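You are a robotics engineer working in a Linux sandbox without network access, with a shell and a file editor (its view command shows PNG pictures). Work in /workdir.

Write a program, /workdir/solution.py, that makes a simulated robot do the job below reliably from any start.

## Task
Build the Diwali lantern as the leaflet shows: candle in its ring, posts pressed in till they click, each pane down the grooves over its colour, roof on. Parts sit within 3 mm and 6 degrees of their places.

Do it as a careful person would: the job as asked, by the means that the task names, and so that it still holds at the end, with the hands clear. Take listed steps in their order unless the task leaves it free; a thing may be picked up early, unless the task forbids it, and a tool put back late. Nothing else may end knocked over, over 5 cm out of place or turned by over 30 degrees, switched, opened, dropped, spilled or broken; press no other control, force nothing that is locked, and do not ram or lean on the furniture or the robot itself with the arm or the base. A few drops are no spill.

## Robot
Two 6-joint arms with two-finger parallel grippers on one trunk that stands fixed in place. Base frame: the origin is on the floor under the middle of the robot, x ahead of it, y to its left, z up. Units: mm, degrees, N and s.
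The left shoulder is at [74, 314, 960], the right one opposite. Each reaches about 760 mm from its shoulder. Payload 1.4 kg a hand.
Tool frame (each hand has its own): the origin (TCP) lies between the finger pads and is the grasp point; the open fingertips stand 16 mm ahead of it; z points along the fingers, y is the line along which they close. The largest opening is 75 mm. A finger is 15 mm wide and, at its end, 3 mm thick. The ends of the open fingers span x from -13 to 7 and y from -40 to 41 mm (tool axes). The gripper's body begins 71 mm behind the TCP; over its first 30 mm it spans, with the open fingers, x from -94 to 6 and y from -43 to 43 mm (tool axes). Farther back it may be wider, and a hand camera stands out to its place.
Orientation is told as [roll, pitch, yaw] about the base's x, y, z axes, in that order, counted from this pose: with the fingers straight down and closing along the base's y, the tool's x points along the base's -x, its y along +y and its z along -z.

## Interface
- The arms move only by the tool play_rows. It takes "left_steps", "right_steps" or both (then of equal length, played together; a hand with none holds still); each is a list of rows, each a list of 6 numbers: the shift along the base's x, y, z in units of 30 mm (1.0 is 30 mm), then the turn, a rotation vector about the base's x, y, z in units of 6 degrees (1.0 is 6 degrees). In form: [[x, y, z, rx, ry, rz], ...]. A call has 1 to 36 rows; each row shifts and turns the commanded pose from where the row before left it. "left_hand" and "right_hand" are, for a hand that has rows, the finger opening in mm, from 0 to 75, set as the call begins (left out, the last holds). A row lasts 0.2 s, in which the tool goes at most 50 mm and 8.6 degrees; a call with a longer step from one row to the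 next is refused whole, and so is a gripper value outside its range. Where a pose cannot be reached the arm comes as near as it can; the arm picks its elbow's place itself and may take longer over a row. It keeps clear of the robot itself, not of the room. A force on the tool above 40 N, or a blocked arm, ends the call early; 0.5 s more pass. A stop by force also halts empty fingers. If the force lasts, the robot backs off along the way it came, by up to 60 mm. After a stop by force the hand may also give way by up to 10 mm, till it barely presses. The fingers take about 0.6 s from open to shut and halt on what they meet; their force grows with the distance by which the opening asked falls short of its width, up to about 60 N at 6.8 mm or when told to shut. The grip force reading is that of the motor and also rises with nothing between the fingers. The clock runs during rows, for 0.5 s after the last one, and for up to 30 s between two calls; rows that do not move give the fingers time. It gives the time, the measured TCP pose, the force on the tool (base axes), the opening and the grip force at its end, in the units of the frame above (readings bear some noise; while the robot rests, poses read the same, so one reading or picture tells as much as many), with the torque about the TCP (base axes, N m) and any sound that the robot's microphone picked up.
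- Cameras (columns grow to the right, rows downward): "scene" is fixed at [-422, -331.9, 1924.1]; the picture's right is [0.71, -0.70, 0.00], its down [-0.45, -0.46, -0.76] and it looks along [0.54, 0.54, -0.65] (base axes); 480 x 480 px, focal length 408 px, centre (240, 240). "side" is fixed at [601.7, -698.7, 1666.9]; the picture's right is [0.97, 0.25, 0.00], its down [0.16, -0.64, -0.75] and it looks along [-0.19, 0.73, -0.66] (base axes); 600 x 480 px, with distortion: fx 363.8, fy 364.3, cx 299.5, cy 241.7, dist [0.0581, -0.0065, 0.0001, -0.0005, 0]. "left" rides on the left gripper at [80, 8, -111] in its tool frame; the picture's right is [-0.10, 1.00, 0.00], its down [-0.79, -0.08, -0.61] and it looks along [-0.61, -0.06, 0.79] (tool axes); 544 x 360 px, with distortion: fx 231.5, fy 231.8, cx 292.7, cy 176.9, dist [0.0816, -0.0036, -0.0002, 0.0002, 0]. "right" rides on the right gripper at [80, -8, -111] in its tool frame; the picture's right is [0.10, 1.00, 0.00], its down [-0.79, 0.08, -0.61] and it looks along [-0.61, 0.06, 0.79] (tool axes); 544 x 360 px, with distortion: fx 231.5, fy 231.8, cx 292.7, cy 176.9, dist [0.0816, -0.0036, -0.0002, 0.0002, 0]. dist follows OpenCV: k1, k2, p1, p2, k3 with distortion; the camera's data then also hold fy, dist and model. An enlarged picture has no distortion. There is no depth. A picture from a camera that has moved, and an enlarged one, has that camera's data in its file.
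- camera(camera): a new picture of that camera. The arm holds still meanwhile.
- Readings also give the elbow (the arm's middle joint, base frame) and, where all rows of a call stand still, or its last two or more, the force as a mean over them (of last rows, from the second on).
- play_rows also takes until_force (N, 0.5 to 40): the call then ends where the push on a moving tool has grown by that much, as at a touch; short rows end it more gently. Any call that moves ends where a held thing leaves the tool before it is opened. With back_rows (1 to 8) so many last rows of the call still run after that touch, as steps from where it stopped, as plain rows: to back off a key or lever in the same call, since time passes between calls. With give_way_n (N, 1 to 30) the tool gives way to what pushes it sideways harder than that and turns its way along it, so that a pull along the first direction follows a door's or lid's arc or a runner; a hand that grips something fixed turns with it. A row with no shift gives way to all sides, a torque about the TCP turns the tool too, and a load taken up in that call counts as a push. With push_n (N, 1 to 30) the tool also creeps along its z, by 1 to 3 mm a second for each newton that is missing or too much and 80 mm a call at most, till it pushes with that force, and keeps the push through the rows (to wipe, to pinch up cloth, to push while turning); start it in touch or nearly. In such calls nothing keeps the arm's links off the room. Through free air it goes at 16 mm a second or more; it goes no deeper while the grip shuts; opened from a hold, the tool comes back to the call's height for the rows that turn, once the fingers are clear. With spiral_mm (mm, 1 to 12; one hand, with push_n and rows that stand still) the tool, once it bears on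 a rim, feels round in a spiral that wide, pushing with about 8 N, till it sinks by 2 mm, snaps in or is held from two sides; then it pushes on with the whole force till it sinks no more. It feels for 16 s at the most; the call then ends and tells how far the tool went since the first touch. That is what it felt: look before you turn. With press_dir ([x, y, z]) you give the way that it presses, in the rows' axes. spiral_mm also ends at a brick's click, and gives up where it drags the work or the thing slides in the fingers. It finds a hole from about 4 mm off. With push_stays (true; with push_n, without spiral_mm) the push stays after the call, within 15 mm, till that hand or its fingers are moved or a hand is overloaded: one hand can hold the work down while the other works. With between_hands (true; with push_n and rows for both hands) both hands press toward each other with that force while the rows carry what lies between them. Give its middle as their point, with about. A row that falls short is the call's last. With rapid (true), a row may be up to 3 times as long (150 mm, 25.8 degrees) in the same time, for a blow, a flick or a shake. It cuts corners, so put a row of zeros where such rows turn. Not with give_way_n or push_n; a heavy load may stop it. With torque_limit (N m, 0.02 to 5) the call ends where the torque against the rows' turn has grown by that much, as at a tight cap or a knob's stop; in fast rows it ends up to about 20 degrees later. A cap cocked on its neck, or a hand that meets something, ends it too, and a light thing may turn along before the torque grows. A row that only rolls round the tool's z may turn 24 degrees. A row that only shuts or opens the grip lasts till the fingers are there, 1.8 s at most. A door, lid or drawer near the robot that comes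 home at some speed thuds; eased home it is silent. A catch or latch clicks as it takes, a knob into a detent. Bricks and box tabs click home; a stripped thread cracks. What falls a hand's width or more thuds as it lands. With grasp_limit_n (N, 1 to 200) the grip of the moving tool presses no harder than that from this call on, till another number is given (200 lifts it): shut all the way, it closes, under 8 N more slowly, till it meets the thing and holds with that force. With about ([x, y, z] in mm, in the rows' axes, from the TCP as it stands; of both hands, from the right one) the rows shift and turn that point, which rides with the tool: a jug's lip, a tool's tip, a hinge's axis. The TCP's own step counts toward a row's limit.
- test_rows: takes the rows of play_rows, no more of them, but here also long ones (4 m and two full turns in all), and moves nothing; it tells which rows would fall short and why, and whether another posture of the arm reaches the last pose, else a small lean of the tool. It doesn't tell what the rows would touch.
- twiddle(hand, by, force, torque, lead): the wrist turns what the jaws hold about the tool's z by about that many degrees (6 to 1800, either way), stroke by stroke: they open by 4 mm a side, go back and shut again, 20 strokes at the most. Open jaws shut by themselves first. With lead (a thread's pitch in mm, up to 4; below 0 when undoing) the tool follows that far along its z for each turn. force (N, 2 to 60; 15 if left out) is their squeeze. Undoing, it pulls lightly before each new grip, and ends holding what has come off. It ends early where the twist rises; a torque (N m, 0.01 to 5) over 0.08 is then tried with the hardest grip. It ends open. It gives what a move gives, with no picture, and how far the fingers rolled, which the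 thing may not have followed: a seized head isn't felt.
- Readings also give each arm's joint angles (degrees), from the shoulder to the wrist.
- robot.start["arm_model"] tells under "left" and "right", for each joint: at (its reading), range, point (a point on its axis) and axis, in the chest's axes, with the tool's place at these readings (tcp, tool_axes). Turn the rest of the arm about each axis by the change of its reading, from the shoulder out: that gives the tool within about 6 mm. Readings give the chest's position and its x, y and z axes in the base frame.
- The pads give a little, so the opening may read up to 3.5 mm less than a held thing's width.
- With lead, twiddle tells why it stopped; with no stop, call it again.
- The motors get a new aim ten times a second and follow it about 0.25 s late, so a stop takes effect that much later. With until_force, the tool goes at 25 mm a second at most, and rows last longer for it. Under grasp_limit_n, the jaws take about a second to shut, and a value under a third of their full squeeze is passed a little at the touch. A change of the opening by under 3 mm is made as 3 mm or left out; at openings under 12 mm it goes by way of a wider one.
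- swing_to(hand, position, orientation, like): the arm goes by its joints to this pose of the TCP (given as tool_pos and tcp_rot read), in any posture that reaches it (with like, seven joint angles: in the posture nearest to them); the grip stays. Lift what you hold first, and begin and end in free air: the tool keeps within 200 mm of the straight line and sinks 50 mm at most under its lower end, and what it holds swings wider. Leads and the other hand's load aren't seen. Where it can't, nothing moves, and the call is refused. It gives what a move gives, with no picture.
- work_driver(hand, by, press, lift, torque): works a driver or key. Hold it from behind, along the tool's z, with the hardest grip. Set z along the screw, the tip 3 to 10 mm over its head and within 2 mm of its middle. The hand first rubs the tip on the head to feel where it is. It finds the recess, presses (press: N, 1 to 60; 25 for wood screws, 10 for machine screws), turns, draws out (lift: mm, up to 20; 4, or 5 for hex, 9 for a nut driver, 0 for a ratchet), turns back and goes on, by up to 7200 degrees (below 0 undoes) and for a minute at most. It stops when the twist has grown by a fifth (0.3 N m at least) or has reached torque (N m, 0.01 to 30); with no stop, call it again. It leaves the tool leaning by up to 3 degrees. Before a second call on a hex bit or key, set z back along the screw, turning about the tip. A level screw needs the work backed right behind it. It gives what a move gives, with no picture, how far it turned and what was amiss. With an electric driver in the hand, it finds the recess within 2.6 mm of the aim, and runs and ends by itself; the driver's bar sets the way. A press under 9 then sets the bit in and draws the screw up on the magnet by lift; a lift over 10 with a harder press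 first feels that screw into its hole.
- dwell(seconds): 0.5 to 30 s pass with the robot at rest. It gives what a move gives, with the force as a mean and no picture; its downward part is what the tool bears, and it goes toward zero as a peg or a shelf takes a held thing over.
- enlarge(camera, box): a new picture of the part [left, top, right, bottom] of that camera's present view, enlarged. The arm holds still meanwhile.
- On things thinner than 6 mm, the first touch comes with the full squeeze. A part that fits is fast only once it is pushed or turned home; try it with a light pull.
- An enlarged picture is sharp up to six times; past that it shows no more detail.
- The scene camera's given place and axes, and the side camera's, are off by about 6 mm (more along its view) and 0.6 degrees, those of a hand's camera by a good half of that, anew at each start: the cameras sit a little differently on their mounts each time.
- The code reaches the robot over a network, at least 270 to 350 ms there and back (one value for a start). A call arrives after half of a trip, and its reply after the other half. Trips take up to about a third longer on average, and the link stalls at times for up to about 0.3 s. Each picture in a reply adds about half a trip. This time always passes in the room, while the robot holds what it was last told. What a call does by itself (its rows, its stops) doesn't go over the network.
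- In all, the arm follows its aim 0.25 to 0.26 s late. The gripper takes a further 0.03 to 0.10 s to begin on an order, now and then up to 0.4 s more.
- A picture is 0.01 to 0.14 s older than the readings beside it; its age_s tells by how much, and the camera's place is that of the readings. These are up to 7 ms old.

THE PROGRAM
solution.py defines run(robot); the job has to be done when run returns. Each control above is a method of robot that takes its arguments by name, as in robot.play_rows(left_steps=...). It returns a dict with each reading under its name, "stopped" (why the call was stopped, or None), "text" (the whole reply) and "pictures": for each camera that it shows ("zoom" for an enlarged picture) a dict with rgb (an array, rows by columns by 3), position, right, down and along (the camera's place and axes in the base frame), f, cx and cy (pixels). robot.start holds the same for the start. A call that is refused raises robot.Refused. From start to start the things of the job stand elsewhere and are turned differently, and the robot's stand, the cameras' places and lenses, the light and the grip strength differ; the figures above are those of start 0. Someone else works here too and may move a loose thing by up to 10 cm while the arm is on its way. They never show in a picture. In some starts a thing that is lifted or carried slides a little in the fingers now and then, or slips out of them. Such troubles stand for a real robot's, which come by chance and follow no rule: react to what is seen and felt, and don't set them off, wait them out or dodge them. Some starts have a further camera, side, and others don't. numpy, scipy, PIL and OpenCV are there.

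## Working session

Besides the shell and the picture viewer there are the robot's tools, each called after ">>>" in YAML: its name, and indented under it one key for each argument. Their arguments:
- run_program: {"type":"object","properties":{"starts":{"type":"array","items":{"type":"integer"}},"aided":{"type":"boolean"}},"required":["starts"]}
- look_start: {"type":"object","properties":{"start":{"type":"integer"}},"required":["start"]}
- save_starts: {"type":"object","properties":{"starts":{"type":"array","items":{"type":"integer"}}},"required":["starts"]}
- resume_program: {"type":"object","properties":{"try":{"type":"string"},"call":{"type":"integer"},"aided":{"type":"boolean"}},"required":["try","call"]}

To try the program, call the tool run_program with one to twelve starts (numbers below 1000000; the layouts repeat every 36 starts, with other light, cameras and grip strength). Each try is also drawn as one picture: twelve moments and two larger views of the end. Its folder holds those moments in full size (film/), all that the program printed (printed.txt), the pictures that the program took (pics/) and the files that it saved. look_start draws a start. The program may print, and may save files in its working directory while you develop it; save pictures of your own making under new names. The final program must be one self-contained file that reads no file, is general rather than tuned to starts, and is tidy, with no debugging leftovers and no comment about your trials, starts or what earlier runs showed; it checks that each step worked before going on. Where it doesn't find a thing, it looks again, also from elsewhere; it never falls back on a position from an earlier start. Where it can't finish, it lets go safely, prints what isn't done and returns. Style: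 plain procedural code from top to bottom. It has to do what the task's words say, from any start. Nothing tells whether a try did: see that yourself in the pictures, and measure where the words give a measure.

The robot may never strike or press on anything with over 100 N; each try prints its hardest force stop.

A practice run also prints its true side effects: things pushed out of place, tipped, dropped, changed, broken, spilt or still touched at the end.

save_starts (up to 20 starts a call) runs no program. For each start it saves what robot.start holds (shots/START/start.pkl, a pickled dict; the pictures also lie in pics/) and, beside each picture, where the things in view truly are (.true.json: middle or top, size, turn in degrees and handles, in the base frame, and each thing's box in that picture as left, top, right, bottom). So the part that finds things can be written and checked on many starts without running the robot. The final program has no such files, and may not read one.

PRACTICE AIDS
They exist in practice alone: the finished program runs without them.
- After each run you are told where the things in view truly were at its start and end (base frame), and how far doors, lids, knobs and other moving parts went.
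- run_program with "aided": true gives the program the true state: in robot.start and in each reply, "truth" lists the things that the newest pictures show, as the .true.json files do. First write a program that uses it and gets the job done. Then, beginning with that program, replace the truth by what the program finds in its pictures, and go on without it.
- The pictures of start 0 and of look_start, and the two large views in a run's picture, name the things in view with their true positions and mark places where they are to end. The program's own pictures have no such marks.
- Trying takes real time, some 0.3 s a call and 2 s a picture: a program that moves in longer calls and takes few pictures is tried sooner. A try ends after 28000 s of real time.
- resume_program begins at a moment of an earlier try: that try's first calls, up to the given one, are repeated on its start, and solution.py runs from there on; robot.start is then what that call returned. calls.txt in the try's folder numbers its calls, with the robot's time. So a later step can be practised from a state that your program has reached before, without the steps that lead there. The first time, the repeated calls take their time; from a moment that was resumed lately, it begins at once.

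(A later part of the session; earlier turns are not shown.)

```bash
cd /workdir && grep -n "" src/h_handle.py | sed -n 1,420p
```

```text
1:# ---------------------------------------------------------------- seeing the parts
2:
3:class Trouble(Exception):
4:    """A step did not work. A second argument names a part that is not where it was thought to be."""
5:
6:
7:def note_pose(part, T):
8:    """Notes where a part is; all that is built on the base goes with it."""
9:    part["pose"] = T
10:    for other in PARTS if part["kind"] == "base" else ():
11:        if other["seat"] is not None:
12:            other["pose"] = level(T) @ other["seat"]
13:
14:
15:def occluders(*but):
16:    known = [p for p in PARTS if p["pose"] is not None and not any(p is other for other in but)]
17:    return [(KINDS[p["kind"]]["model"], p["pose"]) for p in known]
18:
19:
20:def extent(part, high=200):
21:    """Points that span the part up to a height of its own."""
22:    points = KINDS[part["kind"]]["model"]["samples"][:, :3]
23:    return apply(part["pose"], points[points[:, 2] < high])
24:
25:
26:def check_standing(robot, hand, part, span=11, spin=4, least=0.45):
27:    """Measures a standing part, the base with all that is built on it, in a close picture; says whether it is there."""
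28:    name, kind = part["kind"], KINDS[part["kind"]]
29:    whole = [p for p in PARTS if p is part or name == "base" and p["seat"] is not None]
30:    model = combine([(KINDS[p["kind"]]["model"], inv(part["pose"]) @ p["pose"]) for p in whole])
31:    view = look(robot, hand, np.vstack([extent(p) for p in whole]), 20)
32:    others = occluders(*whole) + ([(FIXTURES[name], part["pose"])] if name in FIXTURES else [])
33:    trust = [5, 5, 2, 0.7 + kind["lean"], 0.7 + kind["lean"], 3]
34:    wide = [span, span, 3, 0, 0, {"candle": 0, "roof": 30}.get(name, spin)]
35:    narrow = [3, 2, 2, kind["lean"] * (name == "roof"), kind["lean"], 0]
36:    T = fit([view], model, part["pose"], trust, wide, span / 9, others=others)[0]
37:    T, share, _ = fit([view], model, T, trust, narrow, 1.0, T @ shift(0, 0, kind["grip"]), others)
38:    dbg("standing", name, view["id"], part["pose"], T, share)  #DBG
39:    if share > least:
40:        note_pose(part, T)
41:        part["colour"] = colour_at([view], apply(T, PANE_FACE)) if name == "pane" else None
42:    return share > least
43:
44:
45:def check_held(robot, hand, part, view=None):
46:    """Measures how the part sits in the fingers. Returns the covariance, in the part's axes."""
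47:    part["pose"] = tool(hand) @ inv(part["grip"])
48:    view = view or look(robot, hand, extent(part), 20)
49:    model, fits = KINDS[part["kind"]]["model"], []
50:    pads = standing(*apply(tool(hand), KINDS[part["kind"]]["pad"]), yaw_of(tool(hand) @ DOWN))
51:    slid = [(slide, [8, 1, 8, 0, 12, 0], 1.6) for slide in (0, -13, -26, 13)]
52:    for slide, spans, step in [(0, [2, 1, 4, 0, 2, 0], 1.0)] + slid + [(0, [5, 2, 12, 6, 8, 10], 2.4)]:
53:        T = fit([view], model, part["pose"] @ shift(0, 0, slide), [3, 1.5, 3, 2, 3, 2], spans, step, pads)[0]
54:        fits.append(fit([view], model, T, [3, 3, 3, 2, 2, 3], None, 0.8))
55:        dbg("held", part["kind"], view["id"], part["pose"], *fits[-1][:2])  #DBG
56:        if fits[-1][1] > 0.62:
57:            break
58:    T, share, spread = max(fits, key=lambda result: result[1])
59:    if share < 0.45:
60:        raise Trouble("the %s is not seen in the fingers" % part["kind"])
61:    part["pose"], part["grip"] = T, inv(T) @ tool(hand)
62:    return spread
63:
64:
65:def frame_parts():
66:    return [p for p in PARTS if p["seat"] is not None and p["kind"] in ("base", "post")]
67:
68:
69:def find_frame(view, about):
70:    """Where the view shows the base with its posts, and the covariance in the axes given; None if it does not."""
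71:    model, others = combine([(KINDS[p["kind"]]["model"], p["seat"]) for p in frame_parts()]), occluders(*frame_parts())
72:    B = part_of("base")["pose"]
73:    B = fit([view], model, B, [8, 8, 4, 0.6, 0.6, 1], [16, 16, 0, 0, 0, 0], 1.6, ray_frame(view, B[:3, 3]), others)[0]
74:    B, share, spread = fit([view], model, B, [3, 3, 3, 0.6, 0.6, 1], [3, 3, 3, 0, 0, 2], 1.2, about, others)
75:    dbg("frame", view["id"], part_of("base")["pose"], B, share)  #DBG
76:    return (B, spread) if share > 0.42 else None
77:
78:
79:def measure(robot, hand, part, seat):
80:    """Where the held part is, seen from its seat: both hands' cameras measure it against the lantern."""
81:    base = part_of("base")
82:    part["pose"] = tool(hand) @ inv(part["grip"])
83:    near = look(robot, hand, np.vstack([extent(part), apply(part["pose"], ring(50, -15, 8))]), 6)
84:    far = look(robot, OTHER[hand], np.vstack([extent(p) for p in frame_parts()] + [extent(part, 60)]), 6)
85:    spread, P = check_held(robot, hand, part, near), part["pose"]
86:    near_frame, far_frame = find_frame(near, P), find_frame(far, P)
87:    if near_frame is None and far_frame is None:
88:        raise Trouble("the base is not where it was", base)
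89:    B, doubt = near_frame or (base["pose"], np.diag([3, 3, 3, 0.6, 0.6, 1]) ** 2)
90:    results = [(near, B, P, spread + doubt)]
91:    if far_frame:
92:        far["pose"] = B @ inv(far_frame[0]) @ far["pose"]
93:        others = [(model, B @ inv(base["pose"]) @ T) for model, T in occluders(part)]
94:        model = KINDS[part["kind"]]["model"]
95:        T, share, spread = fit([far], model, P, [3, 3, 3, 1, 1, 1], [7, 7, 5, 0, 0, 0], 1.2, others=others)
96:        results.append((far, B, T, far_frame[1] + (spread if share > 0.4 else 100 * np.eye(6))))
97:    information, total = np.zeros((6, 6)), np.zeros(6)
98:    for view, B, T, spread in results:
99:        ray = np.r_[apply(inv(T), view["pose"][:3, 3]), 0, 0, 0] * 0.003
100:        weight = inv(spread + np.outer(ray, ray) + np.diag([0.08] * 3 + [0.15] * 3) ** 2)
101:        information, total = information + weight, total + weight @ difference(np.eye(4), inv(B @ seat) @ T)
102:        dbg("measure", part["kind"], view["id"], T, B, difference(np.eye(4), inv(B @ seat) @ T), np.sqrt(np.diag(inv(weight))))  #DBG
103:    x = np.linalg.solve(information, total)
104:    note_pose(base, P @ inv(pose_of(x)) @ inv(seat))
105:    dbg("fused", part["kind"], x, np.sqrt(np.diag(inv(information))))  #DBG
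106:    return x
107:
108:
109:def check_seated(robot, hands, part, seat):
110:    """How far a part is off its seat, by the first of these hands' cameras that shows it there; None if none does."""
111:    base, model = part_of("base"), KINDS[part["kind"]]["model"]
112:    for hand in hands:
113:        part["pose"] = base["pose"] @ seat
114:        view = look(robot, hand, np.vstack([extent(p) for p in frame_parts() + [part]]), 6)
115:        found = find_frame(view, base["pose"])
116:        if found is None:
117:            continue
118:        view["pose"], others = base["pose"] @ inv(found[0]) @ view["pose"], occluders(part)
119:        for spans, step in (([0, 0, 3, 0, 0, 0], 1.0), ([4, 4, 48 if part["kind"] == "pane" else 12, 5, 5, 0], 2.0)):
120:            T, share, _ = fit([view], model, part["pose"], [1.5, 1.5, 5, 1.5, 1.5, 2], spans, step, others=others)
121:            dbg("seated", part["kind"], view["id"], T, found[0], share, 1, difference(np.eye(4), inv(part["pose"]) @ T))  #DBG
122:            if share > 0.45:
123:                part["pose"] = T
124:                return difference(np.eye(4), inv(base["pose"] @ seat) @ T)
125:    return None
126:
127:
128:# ---------------------------------------------------------------- handling
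129:
130:def checked(stopped):
131:    if stopped:
132:        raise Trouble("a move was cut short: " + stopped)
133:
134:
135:def safe_height():
136:    return columns_of(standing_parts())[:, 2].max() + 50
137:
138:
139:def parking(hand):
140:    return shift(290, 430 * HANDS[hand], 1000) @ pointing(25 * HANDS[hand], 10)
141:
142:
143:def make_room(robot, hand, poses):
144:    """Parks the other hand if it is empty and in the way."""
145:    other = OTHER[hand]
146:    if ARMS[other]["load"] is None and min(arms_apart(hand, T, tool(other)) for T in poses) < 76:
147:        move(robot, other, [raised(other, tool(other), safe_height()), parking(other)])
148:
149:
150:def travel(robot, hand, T, opening=75):
151:    """Takes the empty hand to a pose by way of a height that clears the parts."""
152:    poses = [raised(hand, P, safe_height()) for P in (tool(hand), T)] + [T]
153:    make_room(robot, hand, between(hand, poses[0], poses[1], 40) + [T])
154:    poses = [P for P, last in zip(poses, [tool(hand)] + poses) if norm(difference(last, P)) > 2]
155:    return move(robot, hand, poses or [T], **{hand + "_hand": opening})
156:
157:
158:def holder(part):
159:    return next((hand for hand in HANDS if ARMS[hand]["load"] is part), None)
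160:
161:
162:def width_in(part, grip):
163:    """How wide the part is between the fingers; a pane may be held by its faces."""
164:    return 3.4 if part["kind"] == "pane" and abs(grip[0, 1]) > 0.7 else KINDS[part["kind"]]["width"]
165:
166:
167:def holds(hand, part, grip):
168:    return ARMS[hand]["width"] > 0.9 and abs(ARMS[hand]["width"] - width_in(part, grip) + 1) < 3.5
169:
170:
171:def grasp(robot, hand, part, pose):
172:    """Shuts the fingers on a part at this pose, which centres it between them. Says whether they hold it."""
173:    set_fingers(robot, hand, 0, grasp_limit_n=KINDS[part["kind"]]["force"])
174:    grip = inv(pose) @ tool(hand)
175:    if holds(hand, part, grip):
176:        part["grip"] = grip @ shift(0, apply(inv(grip), (0, 0, grip[2, 3]))[1], 0)
177:        ARMS[hand]["load"] = part
178:    return holds(hand, part, grip)
179:
180:
181:def take(robot, hand, part, tilt, spin):
182:    """Looks at the part from just above it, comes down round it and grips it."""
183:    name, kind, colour = part["kind"], KINDS[part["kind"]], part["colour"]
184:    grip = grip_on(name, tilt, spin)
185:    drop = height_of(part) - kind["grip"] + 24
186:    part["misses"] += 1
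187:    for _ in range(3):
188:        before = upright(part)
189:        if travel(robot, hand, shift(0, 0, drop) @ before @ grip, kind["opening"]):
190:            raise Trouble("the hand did not get to the " + name, part)
191:        steady_at(robot, hand, shift(0, 0, drop) @ before @ grip)
192:        if not check_standing(robot, hand, part):
193:            raise Trouble("the %s is not where it was" % name, part)
194:        if norm(difference(before, upright(part))[:2]) < 7:
195:            break
196:    if part["colour"] != colour:
197:        raise Trouble("the pane has another colour than it seemed to")
198:    checked(land(robot, hand, upright(part) @ grip, drop - 8, free=name != "base"))
199:    if not grasp(robot, hand, part, upright(part)):
200:        let_go(robot, hand, part)
201:        raise Trouble("the fingers missed the " + name, part)
202:    part["home"], part["misses"] = part["pose"], 0
203:
204:
205:def let_go(robot, hand, part):
206:    """Takes the strain off the arm, opens the fingers and rises clear."""
207:    glide(robot, hand, [ARMS[hand]["q"]] * 2)
208:    set_fingers(robot, hand, KINDS[part["kind"]]["opening"])
209:    ARMS[hand]["load"] = None
210:    top = apply(part["pose"], (0, 0, height_of(part)))[2]
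211:    move(robot, hand, [shift(0, 0, np.clip(top + 25 - tool(hand)[2, 3], 25, 60)) @ tool(hand)], 12)
212:
213:
214:def pick_up(robot, part, seat):
215:    """Takes a part in the way that suits its seat and lifts it clear of the others."""
216:    room, hand, tilt, spin = plan_carry(part, part_of("base")["pose"] @ seat)
217:    dbg("plan", part["kind"], room, hand, tilt, spin)  #DBG
218:    if room < -15:
219:        raise Trouble("no hand can carry the %s to its place" % part["kind"])
220:    take(robot, hand, part, tilt, spin)
221:    way = way_out(hand, part["kind"], upright(part), part["grip"], (0, 35), columns_of(standing_parts()))[0]
222:    checked(move(robot, hand, way[1:2], 12))
223:    checked(move(robot, hand, way[2:]))
224:    check_held(robot, hand, part)
225:
226:
227:def line_up(robot, hand, part, seat):
228:    """Brings the held part to hover right over its seat. Returns the tool's pose that would seat it."""
229:    kind = KINDS[part["kind"]]
230:    place = part_of("base")["pose"] @ seat
231:    for attempt in range(8):
232:        checked(land(robot, hand, place @ shift(0, 0, kind["hover"]) @ part["grip"], 8))
233:        x = measure(robot, hand, part, seat)
234:        place = part["pose"] @ inv(pose_of(x))
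235:        centred = norm(x[:2] / kind["play"]) < 1 + 0.15 * attempt and abs(x[2] - kind["hover"]) < 6.5
236:        if centred and norm(x[3:5]) < 1.2 and abs(x[5]) < 2:
237:            return place @ part["grip"]
238:    raise Trouble("the %s would not line up" % part["kind"])
239:
240:
241:def above(hand, goal):
242:    return tool(hand)[2, 3] - goal[2, 3]
243:
244:
245:def enter(robot, hand, part, seat):
246:    """Lowers the held part into its seat; where it meets a rim, feels for the way in or starts anew, a little aside."""
247:    name, kind = part["kind"], KINDS[part["kind"]]
248:    for attempt in range(4):
249:        aside, angle = np.clip(0.4 * part["misses"] - 0.4, 0, 1.2), 2.4 * part["misses"]
250:        x, y = aside * np.cos(angle), aside * np.sin(angle)
251:        goal = line_up(robot, hand, part, seat @ standing(x, y, 0, 2 * y))
252:        checked(sink(robot, hand, above(hand, goal) - kind["entry"]))
253:        dbg("entry", name, above(hand, goal) - kind["entry"], difference(goal, tool(hand)))  #DBG
254:        if 5 <= above(hand, goal) - kind["entry"] < 12 and (name == "candle" or name != "pane" and attempt):
255:            if not play(robot, hand, [ARMS[hand]["command"]] * 3, push_n=4, spiral_mm=4, press_dir=[0, 0, -1]):
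256:                play(robot, hand, [shift(0, 0, -20) @ ARMS[hand]["command"]], 5, until_force=2)
257:            dbg("spiral", name, above(hand, goal) - kind["entry"], difference(goal, tool(hand)))  #DBG
258:        if above(hand, goal) - kind["entry"] < 5:
259:            return goal
260:        part["misses"] += 1
261:        checked(move(robot, hand, [shift(0, 0, kind["hover"] + 4) @ goal], 8))
262:    raise Trouble("the %s would not go in" % name)
263:
264:
265:def clicked(hand):
266:    return "snap" in ARMS[hand]["heard"] or "click" in ARMS[hand]["heard"]
267:
268:
269:def press(robot, hand, goal, forces):
270:    """Pushes down to the goal ever harder, till something clicks."""
271:    for force in forces:
272:        home = joints_for(hand, shift(0, 0, -above(hand, goal) - 1) @ tool(hand))
273:        if clicked(hand) or glide(robot, hand, [home] * 3, 3, push=force):
274:            return
275:        dbg("press", force, above(hand, goal), ARMS[hand]["heard"])  #DBG
276:
277:
278:def tamp(robot, hand, part, seat, forces):
279:    """Presses on the top of a part with the shut fingertips, till it is home."""
280:    top = standing(*apply(part["pose"], (0, 0, height_of(part))), yaw_of(tool(hand) @ DOWN))
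281:    tips = [top @ pointing(0, tilt) @ shift(-1, 0, -16) for tilt in range(0, 46, 5)]
282:    T = next((T for T in tips if slack(hand, shift(0, 0, 25) @ T, columns_of([])) > 8), tips[-1])
283:    checked(travel(robot, hand, shift(0, 0, 25) @ T, 0))
284:    for _ in range(2):
285:        checked(land(robot, hand, shift(0, 0, 6) @ T, 8))
286:    press(robot, hand, shift(0, 0, (part_of("base")["pose"] @ seat)[2, 3] - part["pose"][2, 3]) @ T, forces)
287:    move(robot, hand, [shift(0, 0, 40) @ T], 10)
288:    set_fingers(robot, hand, 75)
289:
290:
291:def make_sure(robot, hand, part, seat):
292:    """Looks whether a part that has been let go is home, and presses it there if it is not."""
293:    name, base, watcher = part["kind"], part_of("base"), OTHER[hand]
294:    for attempt in range(3):
295:        travel(robot, hand, raised(hand, tool(hand), safe_height()))
296:        x = check_seated(robot, (hand, watcher) if name == "pane" else (watcher, hand), part, seat)
297:        if x is None:
298:            raise Trouble("the %s is not seen in its place" % name, part)
299:        if norm(x[:2]) < 2.8 and x[2] < 3.2 and norm(x[3:5]) < 3 and (name != "post" or clicked(hand)):
300:            part["seat"], part["pose"] = seat, base["pose"] @ seat
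301:            return
302:        if name not in ("post", "pane") or attempt == 2:
303:            raise Trouble("the %s is not home" % name)
304:        tamp(robot, hand, part, seat, (10, 18, 26, 32, 37) if name == "post" else (3, 6))
305:
306:
307:def put_in(robot, hand, part, seat):
308:    """Carries the held part to its seat, puts it in and makes sure that it is home."""
309:    name, base, watcher = part["kind"], part_of("base"), OTHER[hand]
310:    columns, way = columns_of(standing_parts()), seat_way(name, part["grip"])
311:    seat = seat @ turn("z", best_turn(hand, name, base["pose"] @ seat, part["grip"], way, columns)[1])
312:    poses = way_out(hand, name, base["pose"] @ seat, part["grip"], way, columns)[0]
313:    watch = plan_watch(watcher, apply(base["pose"] @ seat, (0, 0, KINDS[name]["hover"] - 8)), poses)
314:    carry = [tool(hand)] + between(hand, tool(hand), poses[2], 40)
315:    if min(arms_apart(hand, T, watch) for T in carry) < 60:
316:        make_room(robot, hand, carry)
317:        checked(move(robot, hand, poses[2:]))
318:    travel(robot, watcher, watch)
319:    checked(move(robot, hand, poses[:0:-1]))
320:    check_held(robot, hand, part)
321:    ARMS[hand]["heard"] = ""
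322:    goal = enter(robot, hand, part, seat)
323:    if name == "post":
324:        press(robot, hand, goal, (6, 12, 18, 24, 30))
325:    if name == "pane":
326:        checked(sink(robot, hand, above(hand, goal) - seat_way(name, part["grip"])[0], 8))
327:    part["pose"] = base["pose"] @ seat
328:    let_go(robot, hand, part)
329:    make_sure(robot, hand, part, seat)
330:
331:
332:def move_base(robot, goal):
333:    """Carries the base by its ring, just off the board, to this pose."""
334:    base = part_of("base")
335:    start, columns, plans = base["pose"], columns_of(standing_parts(base)), []
336:    there = standing(*goal[:2, 3], start[2, 3], yaw_of(start) + wrap(yaw_of(goal) - yaw_of(start), 60))
337:    for hand, tilt, aside in itertools.product(HANDS, range(0, 36, 5), range(-90, 91, 15)):
338:        spin = bearing(hand, start[:3, 3]) + aside - yaw_of(start)
339:        poses = [P @ grip_on("base", tilt, spin) for P in (start, there)]
340:        room = min(slack(hand, P, columns, 64) for P in poses[:1] + between(hand, *poses, 30))
341:        plans.append((min(room, 25) - 0.3 * abs(tilt - 5) - 0.02 * abs(aside), hand, tilt, spin))
342:    _, hand, tilt, spin = max(plans)
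343:    dbg("plan", "base", max(plans), start, there)  #DBG
344:    take(robot, hand, base, tilt, spin)
345:    lifted = shift(0, 0, 14) @ tool(hand)
346:    for weight in (6, 8, 10, 12):
347:        checked(glide(robot, hand, [joints_for(hand, lifted)] * 3, 12, push=-weight))
348:        if above(hand, lifted) > -7:
349:            break
350:    checked(move(robot, hand, [shift(0, 0, 14) @ there @ base["grip"]], 10, push=-weight))
351:    checked(glide(robot, hand, [joints_for(hand, there @ base["grip"])] * 2, 6))
352:    note_pose(base, shift(0, 0, -above(hand, there @ base["grip"])) @ tool(hand) @ inv(base["grip"]))
353:    dbg("carried", base["pose"], weight)  #DBG
354:    let_go(robot, hand, base)
355:    if not check_standing(robot, hand, base):
356:        raise Trouble("the base is not where it was put", base)
357:    travel(robot, hand, parking(hand))
358:
359:
```

```bash
cd /workdir && python show.py 051_start188 all,play 230 306 | cut -c1-230
```

```text
230 play left t418 [357.7  -2.7 853.2] F [-0.1  0.3 -0.1] w 46.3 None []
231 play left t420 [358.6  -1.2 906.8] F [ 0.4  0.2 -2.1] w 46.3 None []
232 play left t422 [360.   -1.9 935.5] F [ 1.4 -1.6  0.7] w 75.0 None []
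233 frame 85 P(431.4 0.0 771.9 y33.5 l0.0) P(428.6 2.2 764.4 y33.4 l0.3) 0.73
233 seated post 85 P(361.4 -4.4 772.5 y33.4 l0.5) P(428.6 2.2 764.4 y33.4 l0.3) 0.71 1 [-0.2 -0.1  0.7  0.3 -0.5 -0.1]
233 plan post 14.83 left 20 300
234 play left t426 [580.2 185.2 907.8] F [-4.9  0.6 -1.6] w 46.0 None []
235 standing post 86 P(582.2 181.0 768.5 y30.4 l0.0) P(585.2 180.9 769.5 y29.5 l0.7) 0.82
236 play left t430 [580.9 183.2 845.3] F [ 3.2 -0.2 -0.2] w 46.0 None []
236 land left 50 True [ 0.3  0.2 -5.  -0.1 -0.1 -0.1] [ 0.1  0.1  0.9 -1.1 -0.1  0.2] [-0.1 -0.2 -0.3 -0.2  0.   0. ] [1 0 0 0 1 1] [-11.7  57.7 -41.6  53.6  -6.1  19.4] [  0.   -1.7  14.6 -12.9   0.    0. ]
237 play left t432 [581.  183.4 845.2] F [ 0.7  0.3 -0.3] w 19.2 None []
238 play left t434 [579.4 184.  874.5] F [-1.3  1.4 -1.8] w 19.2 None []
239 play left t435 [522.6 197.3 993.3] F [ 2.1 -0.9 -1.8] w 19.2 None []
240 held post 87 P(525.7 195.5 917.5 y29.5 l0.3) P(526.8 195.8 918.0 y29.9 l1.0) 0.83
241 play right t438 [ 240.  -108.2  993.6] F [-0.8 -1.7 -0.9] w 75.0 None []
242 play left t441 [390.1  61.5 925.1] F [-2.5  1.6 -1.7] w 19.2 None []
243 held post 88 P(389.9 58.0 849.8 y-27.0 l0.2) P(389.9 58.1 849.9 y-26.7 l0.2) 0.84
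244 play left t444 [393.1  62.7 868.7] F [-1.2 -0.7  0.1] w 19.2 None []
244 land left 8 True [ 0.5  0.7  0.5  0.1 -0.   0. ] [ 0.1 -0.  -0.1  0.2  0.   0.1] [-0.1 -0.2 -0.5  0.1  0.1 -0.1] [1 1 0 0 1 1] [-33.5  29.4   2.4  45.7 -15.6  53.7] [ 0.   0.   1.1 -1.6  0.   0. ]
246 held post 89 P(393.2 59.2 793.4 y-26.5 l0.1) P(393.1 59.6 793.5 y-26.5 l0.2) 0.79
246 frame 89 P(431.4 0.0 771.9 y33.5 l0.0) P(430.9 -1.5 770.3 y33.5 l0.7) 0.75
246 frame 90 P(431.4 0.0 771.9 y33.5 l0.0) P(431.3 0.9 765.6 y33.3 l0.3) 0.77
246 measure post 89 P(393.1 59.6 793.5 y-26.5 l0.2) P(430.9 -1.5 770.3 y33.5 l0.7) [-0.2  2.7 24.1  0.6  0.7 -0. ] [0.3 0.5 0.7 0.4 0.2 0.7]
246 measure post 90 P(393.1 59.0 793.0 y-26.6 l0.5) P(430.9 -1.5 770.3 y33.5 l0.7) [ 0.1  2.1 23.6  0.7  1.  -0.1] [0.7 2.3 2.  1.  0.4 0.9]
246 fused post [ 0.1  2.2 23.5  0.9  0.8  0.1] [0.1 0.2 0.3 0.3 0.2 0.5]
247 play left t448 [391.2  62.  862.7] F [ 0.1 -0.5 -0.1] w 19.2 None []
247 land left 8 True [-0.4 -0.3 -3.5  0.   0.1 -0.1] [-0.1  0.3  0.4 -0.6  0.  -0. ] [-0.2 -0.3 -0.5 -0.   0.1 -0.1] [1 1 0 0 1 1] [-33.2  28.6   4.2  43.9 -16.4  54. ] [ 0.   0.   1.1 -1.6  0.   0. ]
249 held post 91 P(391.6 57.4 787.6 y-26.7 l1.0) P(391.5 57.4 787.4 y-26.9 l0.8) 0.76
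249 frame 91 P(430.7 -1.2 771.2 y33.4 l0.0) P(430.8 -1.4 770.4 y33.6 l0.7) 0.77
249 frame 92 P(430.7 -1.2 771.2 y33.4 l0.0) P(431.2 1.0 766.1 y33.3 l0.2) 0.75
249 measure post 91 P(391.5 57.4 787.4 y-26.9 l0.8) P(430.8 -1.4 770.4 y33.6 l0.7) [-0.6 -0.  17.8 -0.1 -0.  -0.5] [0.3 0.5 0.7 0.4 0.2 0.7]
249 measure post 92 P(391.3 56.5 786.8 y-27.0 l0.6) P(430.8 -1.4 770.4 y33.6 l0.7) [-0.4 -0.9 17.2  0.   0.2 -0.5] [0.7 2.3 2.  1.  0.4 0.9]
249 fused post [-0.3 -0.6 17.1  0.2  0.1 -0.4] [0.1 0.2 0.3 0.3 0.2 0.5]
250 play left t452 [392.7  60.6 855.4] F [ 0.5 -0.7  3.7] w 19.2 None []
250 entry post 7.83 [ 0.9 -1.6  9.8 -0.2 -0.6 -0.4]
251 play left t453 [389.8  62.5 867. ] F [ 0.  -0.2 -3. ] w 19.2 None []
252 play left t455 [391.8  61.5 866.1] F [ 0.1  0.6 -0.5] w 19.2 None []
252 land left 8 True [-0.3  0.5 -1.7  0.2 -0.1 -0. ] [-0.1  0.1  0.3 -0.3  0.3  0. ] [-0.2 -0.3 -0.5  0.   0.1 -0.1] [1 1 0 0 1 1] [-33.6  29.2   2.8  45.2 -15.8  53.4] [ 0.   0.   1.1 -1.6  0.   0. ]
254 held post 93 P(392.0 58.2 790.8 y-26.6 l0.3) P(391.9 58.4 791.1 y-26.4 l0.0) 0.79
254 frame 93 P(430.7 -1.0 771.5 y33.5 l0.0) P(430.5 -1.4 770.3 y33.5 l0.7) 0.77
254 frame 94 P(430.7 -1.0 771.5 y33.5 l0.0) P(431.1 0.8 765.8 y33.3 l0.3) 0.77
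254 measure post 93 P(391.9 58.4 791.1 y-26.4 l0.0) P(430.5 -1.4 770.3 y33.5 l0.7) [-0.5  1.1 21.7  0.5  0.5  0.1] [0.3 0.5 0.7 0.4 0.2 0.7]
254 measure post 94 P(391.6 57.3 790.5 y-26.5 l0.4) P(430.5 -1.4 770.3 y33.5 l0.7) [-0.2 -0.  21.1  0.5  0.9 -0. ] [0.7 2.3 2.  0.9 0.4 0.9]
254 fused post [-0.1  0.4 20.8  0.7  0.7  0.2] [0.1 0.2 0.3 0.3 0.2 0.5]
255 play left t459 [393.4  60.4 855.2] F [-0.6  0.5  6.8] w 19.2 None []
255 entry post 7.93 [ 1.9 -1.6  9.9  0.7 -0.   0.3]
256 play left t476 [392.6  58.7 855.2] F [-1.4  1.   7. ] w 19.2 None []
257 play left t477 [390.5  59.7 855.8] F [-0.6  0.9  0. ] w 19.2 stopped in row 3 (left hand): the force on the tool changed by as much as was asked; the commanded pose now lies on the row's line, as far along as the tool got []
257 spiral post 8.57 [-1.  -2.2 10.6  1.   0.4  0.6]
258 play left t479 [392.3  59.1 870.6] F [ 3.2 -1.5 -1.4] w 19.2 None []
259 play left t481 [394.1  57.2 870.4] F [-0.1  0.4  0.7] w 19.2 None []
259 land left 8 True [ 2.4 -3.1  2.9 -0.2 -0.5 -0.2] [-0.2  0.1 -0.9  0.2  0.1  0. ] [-0.1 -0.3 -0.6  0.1 -0.1 -0.1] [1 1 0 0 1 1] [-33.8  29.4   2.5  45.6 -15.7  54.3] [ 0.   0.   1.1 -1.6  0.   0. ]
261 held post 95 P(394.7 53.9 795.4 y-27.6 l0.5) P(394.6 53.6 795.5 y-27.2 l0.5) 0.81
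261 frame 95 P(430.4 -0.8 771.5 y33.4 l0.0) P(430.5 -1.6 770.4 y33.5 l0.7) 0.76
261 frame 96 P(430.4 -0.8 771.5 y33.4 l0.0) P(431.1 1.4 765.9 y33.4 l0.2) 0.76
261 measure post 95 P(394.6 53.6 795.5 y-27.2 l0.5) P(430.5 -1.6 770.4 y33.5 l0.7) [ 4.  -1.4 25.9  0.3  0.   0.1] [0.3 0.5 0.7 0.4 0.2 0.7]
261 measure post 96 P(394.4 53.0 794.9 y-27.4 l0.1) P(430.5 -1.6 770.4 y33.5 l0.7) [ 4.1 -2.  25.4  0.4  0.5 -0.1] [0.7 2.4 2.  1.  0.4 0.9]
261 fused post [ 4.2 -1.8 25.3  0.6  0.2  0.1] [0.1 0.2 0.3 0.3 0.2 0.5]
262 play left t485 [391.5  58.9 867.8] F [ 0.3 -1.1 -0.6] w 19.2 None []
262 land left 8 True [ 0.2 -2.6  1.8  0.1  0.  -0.3] [-0.3  0.3 -0.9  0.6  0.   0. ] [ 0.  -0.5 -0.2  0.2 -0.1 -0.1] [1 1 0 0 1 1] [-33.4  28.7   4.2  44.  -16.3  54.9] [ 0.   0.   1.1 -1.6  0.   0. ]
264 held post 97 P(391.8 54.5 792.9 y-27.6 l1.0) P(391.7 54.3 792.7 y-27.8 l1.0) 0.81
264 frame 97 P(430.5 -1.3 771.4 y33.5 l0.0) P(430.7 -1.5 770.4 y33.6 l0.7) 0.77
264 frame 98 P(430.5 -1.3 771.4 y33.5 l0.0) P(431.1 1.4 766.0 y33.4 l0.2) 0.76
264 measure post 97 P(391.7 54.3 792.7 y-27.8 l1.0) P(430.7 -1.5 770.4 y33.6 l0.7) [ 1.1 -2.1 23.1 -0.3 -0.1 -0.6] [0.3 0.5 0.7 0.4 0.2 0.8]
264 measure post 98 P(391.3 53.6 792.5 y-27.9 l0.7) P(430.7 -1.5 770.4 y33.6 l0.7) [ 1.  -3.  22.9 -0.2  0.3 -0.7] [0.7 2.4 2.  1.  0.4 0.9]
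264 fused post [ 1.2 -2.5 22.6 -0.   0.1 -0.6] [0.1 0.2 0.3 0.3 0.2 0.5]
265 play left t489 [391.9  60.8 867.1] F [-0.8 -0.6  1.4] w 19.2 None []
265 land left 8 True [ 0.5 -0.9  1.  -0.2 -0.1  0.1] [-0.  -0.  -0.2 -0.  -0.1 -0.1] [ 0.2 -0.7  0.2 -0.  -0.1 -0.1] [1 1 0 0 1 1] [-33.4  28.6   4.2  43.9 -16.2  54.6] [ 0.   0.   1.1 -1.6  0.   0. ]
267 held post 99 P(392.4 55.9 792.1 y-27.1 l1.2) P(392.5 56.4 792.0 y-27.1 l0.9) 0.80
267 frame 99 P(430.8 -1.2 771.3 y33.6 l0.0) P(430.8 -1.5 770.3 y33.6 l0.7) 0.77
267 frame 100 P(430.8 -1.2 771.3 y33.6 l0.0) P(431.1 1.4 766.0 y33.4 l0.2) 0.76
267 measure post 99 P(392.5 56.4 792.0 y-27.1 l0.9) P(430.8 -1.5 770.3 y33.6 l0.7) [ 0.8  0.  22.6 -0.  -0.2  0.1] [0.3 0.5 0.7 0.4 0.2 0.7]
267 measure post 100 P(392.4 55.6 791.5 y-27.3 l0.7) P(430.8 -1.5 770.3 y33.6 l0.7) [ 1.  -0.7 22.   0.   0.1 -0. ] [0.7 2.3 2.  0.9 0.4 0.9]
267 fused post [ 1.  -0.5 21.9  0.2 -0.1  0.2] [0.1 0.2 0.3 0.3 0.2 0.5]
268 play left t493 [392.7  60.8 855.1] F [-0.3 -0.7  7.6] w 19.2 None []
268 entry post 7.93 [ 1.2 -0.7  9.9  0.1 -0.3  0.1]
269 play left t510 [391.7  58.5 855.4] F [-1.2  0.9  5.1] w 19.2 None []
270 play left t511 [391.4  59.5 855.7] F [ 0.9  0.9 -0.2] w 19.2 stopped in row 2 (left hand): the force on the tool changed by as much as was asked; the commanded pose now lies on the row's line, as far along as the tool got []
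270 spiral post 8.51 [-0.1 -2.  10.5  0.6 -0.6  0.3]
271 play left t512 [390.6  64.1 867.4] F [-0.5 -1.5 -2. ] w 19.2 None []
272 play left t515 [391.8  62.5 868.9] F [ 0.1  1.  -0.2] w 19.2 None []
272 land left 8 True [-0.8  1.6  1.4 -0.1 -0.  -0.1] [ 0.2 -0.5  0.4  0.1 -0.1  0.2] [ 0.2 -0.7  0.2  0.1 -0.1 -0.1] [1 1 0 0 1 1] [-33.6  29.1   3.   44.7 -15.4  52.5] [ 0.   0.   1.1 -1.6  0.   0. ]
274 held post 101 P(392.0 59.1 793.8 y-25.3 l0.1) P(391.9 59.0 793.7 y-25.4 l0.1) 0.81
274 frame 101 P(430.7 -1.1 771.3 y33.5 l0.0) P(430.6 -1.8 770.2 y33.5 l0.7) 0.76
274 frame 102 P(430.7 -1.1 771.3 y33.5 l0.0) P(431.2 1.4 765.9 y33.4 l0.2) 0.76
274 measure post 101 P(391.9 59.0 793.7 y-25.4 l0.1) P(430.6 -1.8 770.2 y33.5 l0.7) [-1.4  1.3 24.4  0.5  0.5 -0.1] [0.3 0.5 0.7 0.4 0.2 0.7]
274 measure post 102 P(391.6 58.1 793.2 y-25.5 l0.4) P(430.6 -1.8 770.2 y33.5 l0.7) [-1.3  0.4 23.8  0.5  0.9 -0.3] [0.7 2.3 2.  0.9 0.4 0.9]
274 fused post [-1.2  0.8 23.6  0.7  0.7 -0.1] [0.1 0.2 0.3 0.3 0.2 0.5]
275 play left t519 [391.2  63.2 867.7] F [ 0.5 -0.1 -0.2] w 19.2 None []
275 land left 8 True [-1.   0.7  1.5 -0.1  0.3  0.1] [ 0.1 -0.1 -0.2  0.6 -0.2 -0. ] [ 0.1 -0.5 -0.1  0.1 -0.  -0.2] [1 1 0 0 1 1] [-33.2  28.3   4.8  43.  -16.2  52.7] [ 0.   0.   1.1 -1.6  0.   0. ]
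277 held post 103 P(391.2 58.4 792.6 y-25.2 l1.0) P(391.2 58.3 792.7 y-25.3 l1.1) 0.80
277 frame 103 P(430.6 -1.3 771.3 y33.5 l0.0) P(430.6 -1.5 770.3 y33.5 l0.6) 0.77
277 frame 104 P(430.6 -1.3 771.3 y33.5 l0.0) P(431.2 1.4 766.0 y33.4 l0.2) 0.76
277 measure post 103 P(391.2 58.3 792.7 y-25.3 l1.1) P(430.6 -1.5 770.3 y33.5 l0.6) [-1.6  0.2 23.1 -0.6  0.1 -0.1] [0.3 0.5 0.7 0.4 0.2 0.7]
277 measure post 104 P(390.8 57.4 792.4 y-25.5 l1.0) P(430.6 -1.5 770.3 y33.5 l0.6) [-1.5 -0.8 22.9 -0.6  0.5 -0.3] [0.7 2.3 1.9 0.9 0.4 0.9]
277 fused post [-1.4 -0.2 22.5 -0.3  0.3 -0.1] [0.1 0.2 0.3 0.3 0.2 0.5]
278 play left t523 [392.   63.3 868.3] F [0.1 0.6 0.3] w 19.2 None []
278 land left 8 True [-0.   0.7  2.   0.  -0.3  0.2] [ 0.  -0.4  0.2  0.   0.2 -0.1] [ 0.1 -0.4 -0.1 -0.1  0.1 -0.2] [1 1 0 0 1 1] [-33.2  28.3   4.8  43.  -16.   52.5] [ 0.   0.   1.1 -1.6  0.   0. ]
280 held post 105 P(392.8 58.7 793.2 y-25.1 l1.0) P(392.9 58.8 793.2 y-25.0 l1.0) 0.79
280 frame 105 P(430.5 -1.1 771.3 y33.5 l0.0) P(431.0 -1.3 770.5 y33.6 l0.7) 0.77
280 frame 106 P(430.5 -1.1 771.3 y33.5 l0.0) P(431.3 1.4 765.9 y33.4 l0.2) 0.76
280 measure post 105 P(392.9 58.8 793.2 y-25.0 l1.0) P(431.0 -1.3 770.5 y33.6 l0.7) [-0.5  1.2 23.5 -0.  -0.3  0.2] [0.3 0.5 0.7 0.4 0.2 0.7]
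280 measure post 106 P(392.7 58.0 792.7 y-25.2 l0.7) P(431.0 -1.3 770.5 y33.6 l0.7) [-0.3  0.3 23.1 -0.  -0.  -0. ] [0.7 2.3 2.  0.9 0.4 0.9]
280 fused post [-0.2  0.7 22.9  0.2 -0.2  0.2] [0.1 0.2 0.3 0.3 0.2 0.5]
281 play left t526 [393.6  61.9 855. ] F [ 0.3 -0.5  7.3] w 19.2 None []
281 entry post 7.58 [ 1.2 -0.5  9.6  0.  -0.3  0.2]
282 play left t544 [392.9  61.4 854.8] F [-2.2  1.6  4.8] w 19.2 None []
283 play left t545 [392.4  62.  855.7] F [ 0.5 -0.7 -1.2] w 19.2 stopped in row 2 (left hand): the force on the tool changed by as much as was asked; the commanded pose now lies on the row's line, as far along as the tool got []
283 spiral post 8.26 [ 0.  -0.4 10.3 -0.2 -0.3  0.4]
284 play left t546 [393.9  64.2 868.8] F [-1.3  0.  -1.5] w 19.2 None []
284 retry the post would not go in
285 play left t548 [395.4  65.7 871. ] F [-1.7  0.3 -1.3] w 19.2 None []
286 play right t550 [ 239.3 -106.7  994.9] F [0.2 0.1 0.1] w 75.0 None []
287 play right t553 [ 286.  -432.7  994.2] F [-1.7  0.9 -2.2] w 75.0 None []
288 play left t556 [398.2  68.1 993.7] F [-3.3  1.8 -2.7] w 19.2 None []
289 play left t560 [291.4 429.6 999.7] F [1.3 0.2 0.6] w 19.2 None []
290 play right t564 [394.5 -30.7 952.4] F [-1.1 -0.6 -0.3] w 75.0 None []
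291 standing base 107 P(430.9 -0.9 771.5 y33.5 l0.0) P(431.2 -1.0 768.4 y33.4 l0.3) 0.72
292 play right t568 [ 238.2 -109.3  991.6] F [1.5 0.9 0.4] w 75.0 None []
293 play left t573 [394.6  59.8 923.4] F [-0.2  0.1  0.2] w 19.2 None []
294 held post 108 P(394.4 56.8 848.2 y-27.2 l0.4) P(394.4 56.6 848.5 y-27.2 l0.2) 0.83
295 play left t576 [393.8  62.1 864.9] F [-0.2 -0.3 -0.6] w 19.2 None []
295 land left 8 True [ 2.4  1.1  0.6  0.5  0.1 -0.2] [ 0.2  0.6 -1.1  1.   0.3  0.5] [ 0.1 -0.2 -0.3  0.1 -0.  -0.1] [1 1 0 0 1 1] [-33.8  29.4   3.4  44.6 -15.6  54.1] [ 0.   0.   1.1 -1.6  0.   0. ]
297 held post 109 P(393.8 59.5 789.9 y-27.2 l0.5) P(393.7 59.7 790.0 y-27.5 l0.5) 0.79
297 frame 109 P(431.2 -1.0 768.4 y33.4 l0.0) P(430.5 -1.6 770.2 y33.5 l0.7) 0.76
297 frame 110 P(431.2 -1.0 768.4 y33.4 l0.0) P(430.5 1.9 765.9 y33.5 l0.3) 0.76
297 measure post 109 P(393.7 59.7 790.0 y-27.5 l0.5) P(430.5 -1.6 770.2 y33.5 l0.7) [ 1.6  3.4 20.6  0.9  0.9 -0.5] [0.3 0.5 0.7 0.4 0.2 0.7]
297 measure post 110 P(393.4 58.7 789.4 y-27.7 l0.9) P(430.5 -1.6 770.2 y33.5 l0.7) [ 1.8  2.3 20.1  1.   1.3 -0.7] [0.7 2.3 2.  0.9 0.4 0.9]
297 fused post [ 1.9  2.8 19.8  1.2  1.1 -0.5] [0.1 0.2 0.3 0.3 0.2 0.5]
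298 play left t580 [390.9  61.7 866.9] F [ 0.2 -0.2 -0.5] w 19.2 None []
298 land left 8 True [ 0.6 -0.8  0.9  0.3  0.2 -0.3] [-0.1  0.4 -0.9  0.8  0.1  0.2] [-0.  -0.6  0.2 -0.4 -0.2 -0.4] [1 1 0 0 1 1] [-33.4  28.1   5.   43.4 -16.3  54.2] [ 0.   0.   1.1 -1.6  0.   0. ]
300 held post 111 P(391.0 57.6 792.0 y-27.3 l0.8) P(391.0 57.4 791.9 y-27.1 l0.7) 0.81
300 frame 111 P(430.4 -1.1 771.5 y33.4 l0.0) P(430.4 -1.3 770.3 y33.5 l0.7) 0.76
300 frame 112 P(430.4 -1.1 771.5 y33.4 l0.0) P(430.6 1.9 766.0 y33.5 l0.2) 0.76
300 measure post 111 P(391.0 57.4 791.9 y-27.1 l0.7) P(430.4 -1.3 770.3 y33.5 l0.7) [ 0.5  0.1 22.4 -0.1  0.1 -0.2] [0.3 0.5 0.7 0.4 0.2 0.7]
300 measure post 112 P(390.7 56.6 791.4 y-27.2 l0.5) P(430.4 -1.3 770.3 y33.5 l0.7) [ 0.6 -0.9 21.9 -0.1  0.4 -0.3] [0.7 2.4 2.  1.  0.4 0.9]
300 fused post [ 0.8 -0.4 21.7  0.1  0.2 -0.1] [0.1 0.2 0.3 0.3 0.2 0.5]
301 play left t584 [391.5  61.3 848.2] F [-0.2  0.7  0.9] w 19.2 None []
301 entry post 1.05 [ 1.2 -1.1  3.   0.2 -0.1 -0.1]
302 play left t587 [391.   61.7 845. ] F [-2.1  1.1  7.5] w 19.2 None []
302 press 6 -0.13 
303 play left t590 [390.8  62.6 843.1] F [-2.   1.2 13.9] w 19.2 None ['heard: snap']
303 press 12 -2.00 heard: snap
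304 play left t591 [391.9  62.4 845.2] F [-0.6  0.2  1.6] w 19.2 None []
305 play left t593 [392.5  61.8 844.2] F [-0.3 -0.4  0.3] w 46.2 None []
306 play left t595 [394.5  62.1 902.9] F [ 0.1 -0.1 -0.6] w 46.2 None []
```

```bash
cd /workdir && cat src/b_arm.py
```

```text
# ---------------------------------------------------------------- arms

HANDS = {"left": 1, "right": -1}
OTHER = {"left": "right", "right": "left"}
DOWN = np.diag([-1.0, 1, -1, 1])
STIFFNESS = np.array([1.3, 1.3, 1.3, 0.24, 0.2, 0.2])       # N m per degree
FRICTION = np.array([0.2, 0.55, 0.35, 0.25, 0.25, 0.25])    # degrees by which a moving joint trails
LIMITS = np.array([145, 115, 85, 87, 87, 117])
RUN_UP = np.array([1.1, 1.8, 1.6, 1.4, 1.4, 1.4])           # degrees that surely take up friction and play
ARMS = {}


def elbow(hand, q):
    shoulder = shift(60, 300 * HANDS[hand], 960) @ turn("z", q[0]) @ shift(20, 0, 0) @ turn("y", q[1])
    return shoulder @ shift(0, 0, 264) @ turn("y", q[2])


def forward(hand, q):
    wrist = elbow(hand, q) @ shift(245, 0, 60) @ turn("y", q[3]) @ shift(74, 0, 0) @ turn("z", q[4]) @ turn("x", q[5])
    return wrist @ shift(166.3, 0, -44) @ turn("y", 90)


def inverse(hand, T):
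    """Heading, shoulder, elbow, wrist pitch, yaw and roll; out of reach, the arm comes out stretched."""
    wrist = apply(T, [-44, 0, -166.3]) - [60, 300 * HANDS[hand], 960]
    heading = np.degrees(np.arctan2(wrist[1], wrist[0]))
    M = turn("z", -heading) @ T @ turn("y", -90)
    pitch, yaw = np.degrees([np.arctan2(-M[2, 0], M[0, 0]), np.arcsin(np.clip(M[1, 0], -1, 1))])
    N = turn("z", -yaw) @ turn("y", -pitch) @ M
    x = np.hypot(wrist[0], wrist[1]) - 20 - 74 * np.cos(np.radians(pitch))
    z = wrist[2] + 74 * np.sin(np.radians(pitch))
    span = np.hypot(x, z)
    shoulder = np.arctan2(x, z) - np.arccos(np.clip((264 ** 2 + span ** 2 - 245 ** 2 - 60 ** 2) / (528 * span), -1, 1))
    forearm = np.degrees(np.arctan2(264 * np.cos(shoulder) - z, x - 264 * np.sin(shoulder)) + np.arctan2(60, 245))
    shoulder, roll = np.degrees([shoulder, np.arctan2(N[2, 1], N[1, 1])])
    return np.array([heading, shoulder, forearm - shoulder, pitch - forearm, yaw, roll])


def joints_for(hand, T):
    return inverse(hand, T) - ARMS[hand]["offset"]


def margin(hand, T):
    """How many degrees the joints keep from the ends of their usable ranges at this pose."""
    q = joints_for(hand, T)
    return min((inverse(hand, T)[2] + 62) / 2, (q[2] + 62) / 2, 50 - q[2], q[1] + 40, *([84, 80, 110] - abs(q[3:])))


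def tool(hand):
    return forward(hand, ARMS[hand]["q"] + ARMS[hand]["offset"])


def pointing(heading, tilt):
    """Fingers down, turned to a heading and tilted out along it."""
    return turn("z", heading) @ turn("y", -tilt) @ DOWN


def bearing(hand, point):
    return np.degrees(np.arctan2(point[1] - 300 * HANDS[hand], point[0] - 60))


def pose_in(reply, hand):
    T = shift(*reply[hand + "_tool_pos"])
    T[:3, :3] = Rotation.from_euler("xyz", reply[hand + "_tcp_rot"], degrees=True).as_matrix()
    return T @ DOWN


def take_readings(reply):
    for hand, arm in ARMS.items():
        arm["q"] = inverse(hand, pose_in(reply, hand))
        arm["width"] = reply[hand + "_grip_width"]


def wake(robot):
    for hand, side in HANDS.items():
        mount = shift(80.5, 7.9 * side, -110.6) @ turn("z", 90 + 5.6 * side) @ turn("x", -37.74)
        ARMS[hand] = {"command": pose_in(robot.start, hand), "offset": np.zeros(6), "bias": np.zeros(6),
                      "sense": np.zeros(6), "mount": mount, "white": np.ones(3), "load": None, "heard": ""}
    take_readings(robot.start)


def play(robot, hand, commands, stride=35, **options):
    """Sends the arm through these commanded poses. Returns why it stopped short, or None."""
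    arm = ARMS[hand]
    rows, poses = [], [arm["command"]]
    for T in commands:
        start, move = poses[-1], difference(poses[-1], T)
        count = int(np.ceil(max(norm(move[:3]) / stride, norm(move[3:]) / 7, 1e-3)))
        for k in range(1, count + 1):
            rows.append((move / count / [30, 30, 30, 6, 6, 6]).tolist())
            poses.append(shift(*start[:3, 3]) @ pose_of(move * k / count) @ shift(*-start[:3, 3]) @ start)
    for k in range(0, len(rows), 36):
        reply = robot.play_rows(**{hand + "_steps": rows[k:k + 36]}, **options)
        take_readings(reply)
        stopped = reply["stopped"] or ("out of reach" if "out of reach" in reply["text"] else None)
        arm["command"] = pose_in(reply, hand) if stopped else poses[min(k + 36, len(rows))]
        arm["heard"] += "".join(line for line in reply["text"].splitlines() if line.startswith("heard"))
        dbg("play", hand, reply)  #DBG
        if stopped:
            return stopped
    return None


def glide(robot, hand, path, stride=35, push=0, steady=False, **options):
    """Follows a path of joint angles, leading each joint by its friction; push is a downward force.

    If steady, the joints start out with just the lead that they have now."""
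    arm = ARMS[hand]
    last, commands = arm["q"], []
    bias = inverse(hand, arm["command"]) - last - arm["sense"] * FRICTION if steady else arm["bias"]
    for q in path:
        arm["sense"] = np.where(abs(q - last) > 0.15, np.sign(q - last), arm["sense"])
        last = np.where(abs(q - last) > 0.15, q, last)
        lead = bias + arm["sense"] * FRICTION
        if push:
            rise = [forward(hand, q + d)[2, 3] - forward(hand, q)[2, 3] for d in 0.01 * np.eye(6)]
            lead = lead - push * np.degrees(rise) / 10 / STIFFNESS
        commands.append(forward(hand, np.clip(q + lead, -LIMITS, LIMITS)))
    return play(robot, hand, commands, stride, **options)


def between(hand, A, B, stride):
    """Poses on the way from A to B, which runs round the arm's foot as far as their bearings differ."""
    foot = shift(60, 300 * HANDS[hand], 0)
    a, b = bearing(hand, A[:3, 3]), bearing(hand, B[:3, 3])
    whole = difference(A, B)
    count = int(np.ceil(max(norm(whole[:3]) / stride, norm(whole[3:]) / 6, 1e-3)))
    A, B = turn("z", -a) @ inv(foot) @ A, turn("z", -b) @ inv(foot) @ B
    move, at = difference(A, B), shift(*A[:3, 3])
    return [foot @ turn("z", a + (b - a) * s) @ at @ pose_of(move * s) @ inv(at) @ A
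            for s in np.arange(1, count + 1) / count]


def move(robot, hand, poses, stride=30, **options):
    """Moves through these poses, with a short halt at each corner."""
    path, last = [], tool(hand)
    for T in poses:
        path += path[-1:] + [joints_for(hand, P) for P in between(hand, last, T, stride)]
        last = T
    return glide(robot, hand, path, 45, **options)


def swing(robot, hand, T):
    """Goes to a pose by turning each joint evenly."""
    return glide(robot, hand, np.linspace(ARMS[hand]["q"], joints_for(hand, T), 13)[1:], 40)


def land(robot, hand, T, drop=12, free=True, **options):
    """Comes straight down on T by drop, after a run-up that moves each joint the same way every time.

    In free air, what the arm misses by teaches it how far to lead its joints."""
    arm = ARMS[hand]
    goal = joints_for(hand, T)
    fall = goal - joints_for(hand, shift(0, 0, drop) @ T)
    still = abs(fall) < np.minimum(1.0, 12 / drop)
    fall[still] = 0
    top = goal - fall * (1 + 10 / drop) - still * RUN_UP
    count = int(np.ceil(drop / 7))
    path = [top, top, (top + goal - fall) / 2] + [goal - fall * (1 - k / count) for k in range(count + 1)] + [goal]
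    stopped = glide(robot, hand, path, 25, **options)
    dbg("land", hand, drop, free, difference(T, tool(hand)), arm["q"] - goal, arm["bias"].copy(), still * 1, goal, fall)  #DBG
    miss = difference(T, tool(hand))
    if stopped or not free:
        return stopped
    aside = joints_for(hand, shift(0, 0, np.clip(miss[2], -4, 4)) @ T) - arm["q"]
    arm["bias"] += np.clip(0.45 * aside + 0.15 * (goal - arm["q"]), -0.5, 0.5)
    return "the hand met something" if miss[2] > 9 or norm(miss[:2]) > 11 else None


def steady_at(robot, hand, T):
    """Lands on a pose in free air till the arm comes to rest right there."""
    for _ in range(5):
        miss = difference(T, tool(hand))
        if norm(miss[:2]) < 4 and abs(miss[2]) < 6:
            return
        land(robot, hand, T, 8)


def sink(robot, hand, depth, stride=5):
    """Goes on straight down from where a landing has come to rest."""
    depths = np.linspace(0, depth, int(np.ceil(depth / stride)) + 1)[1:]
    return glide(robot, hand, [joints_for(hand, shift(0, 0, -d) @ tool(hand)) for d in depths], 25, steady=True)


def set_fingers(robot, hand, opening, **options):
    play(robot, hand, [ARMS[hand]["command"]] * 5, **{hand + "_hand": opening}, **options)
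```

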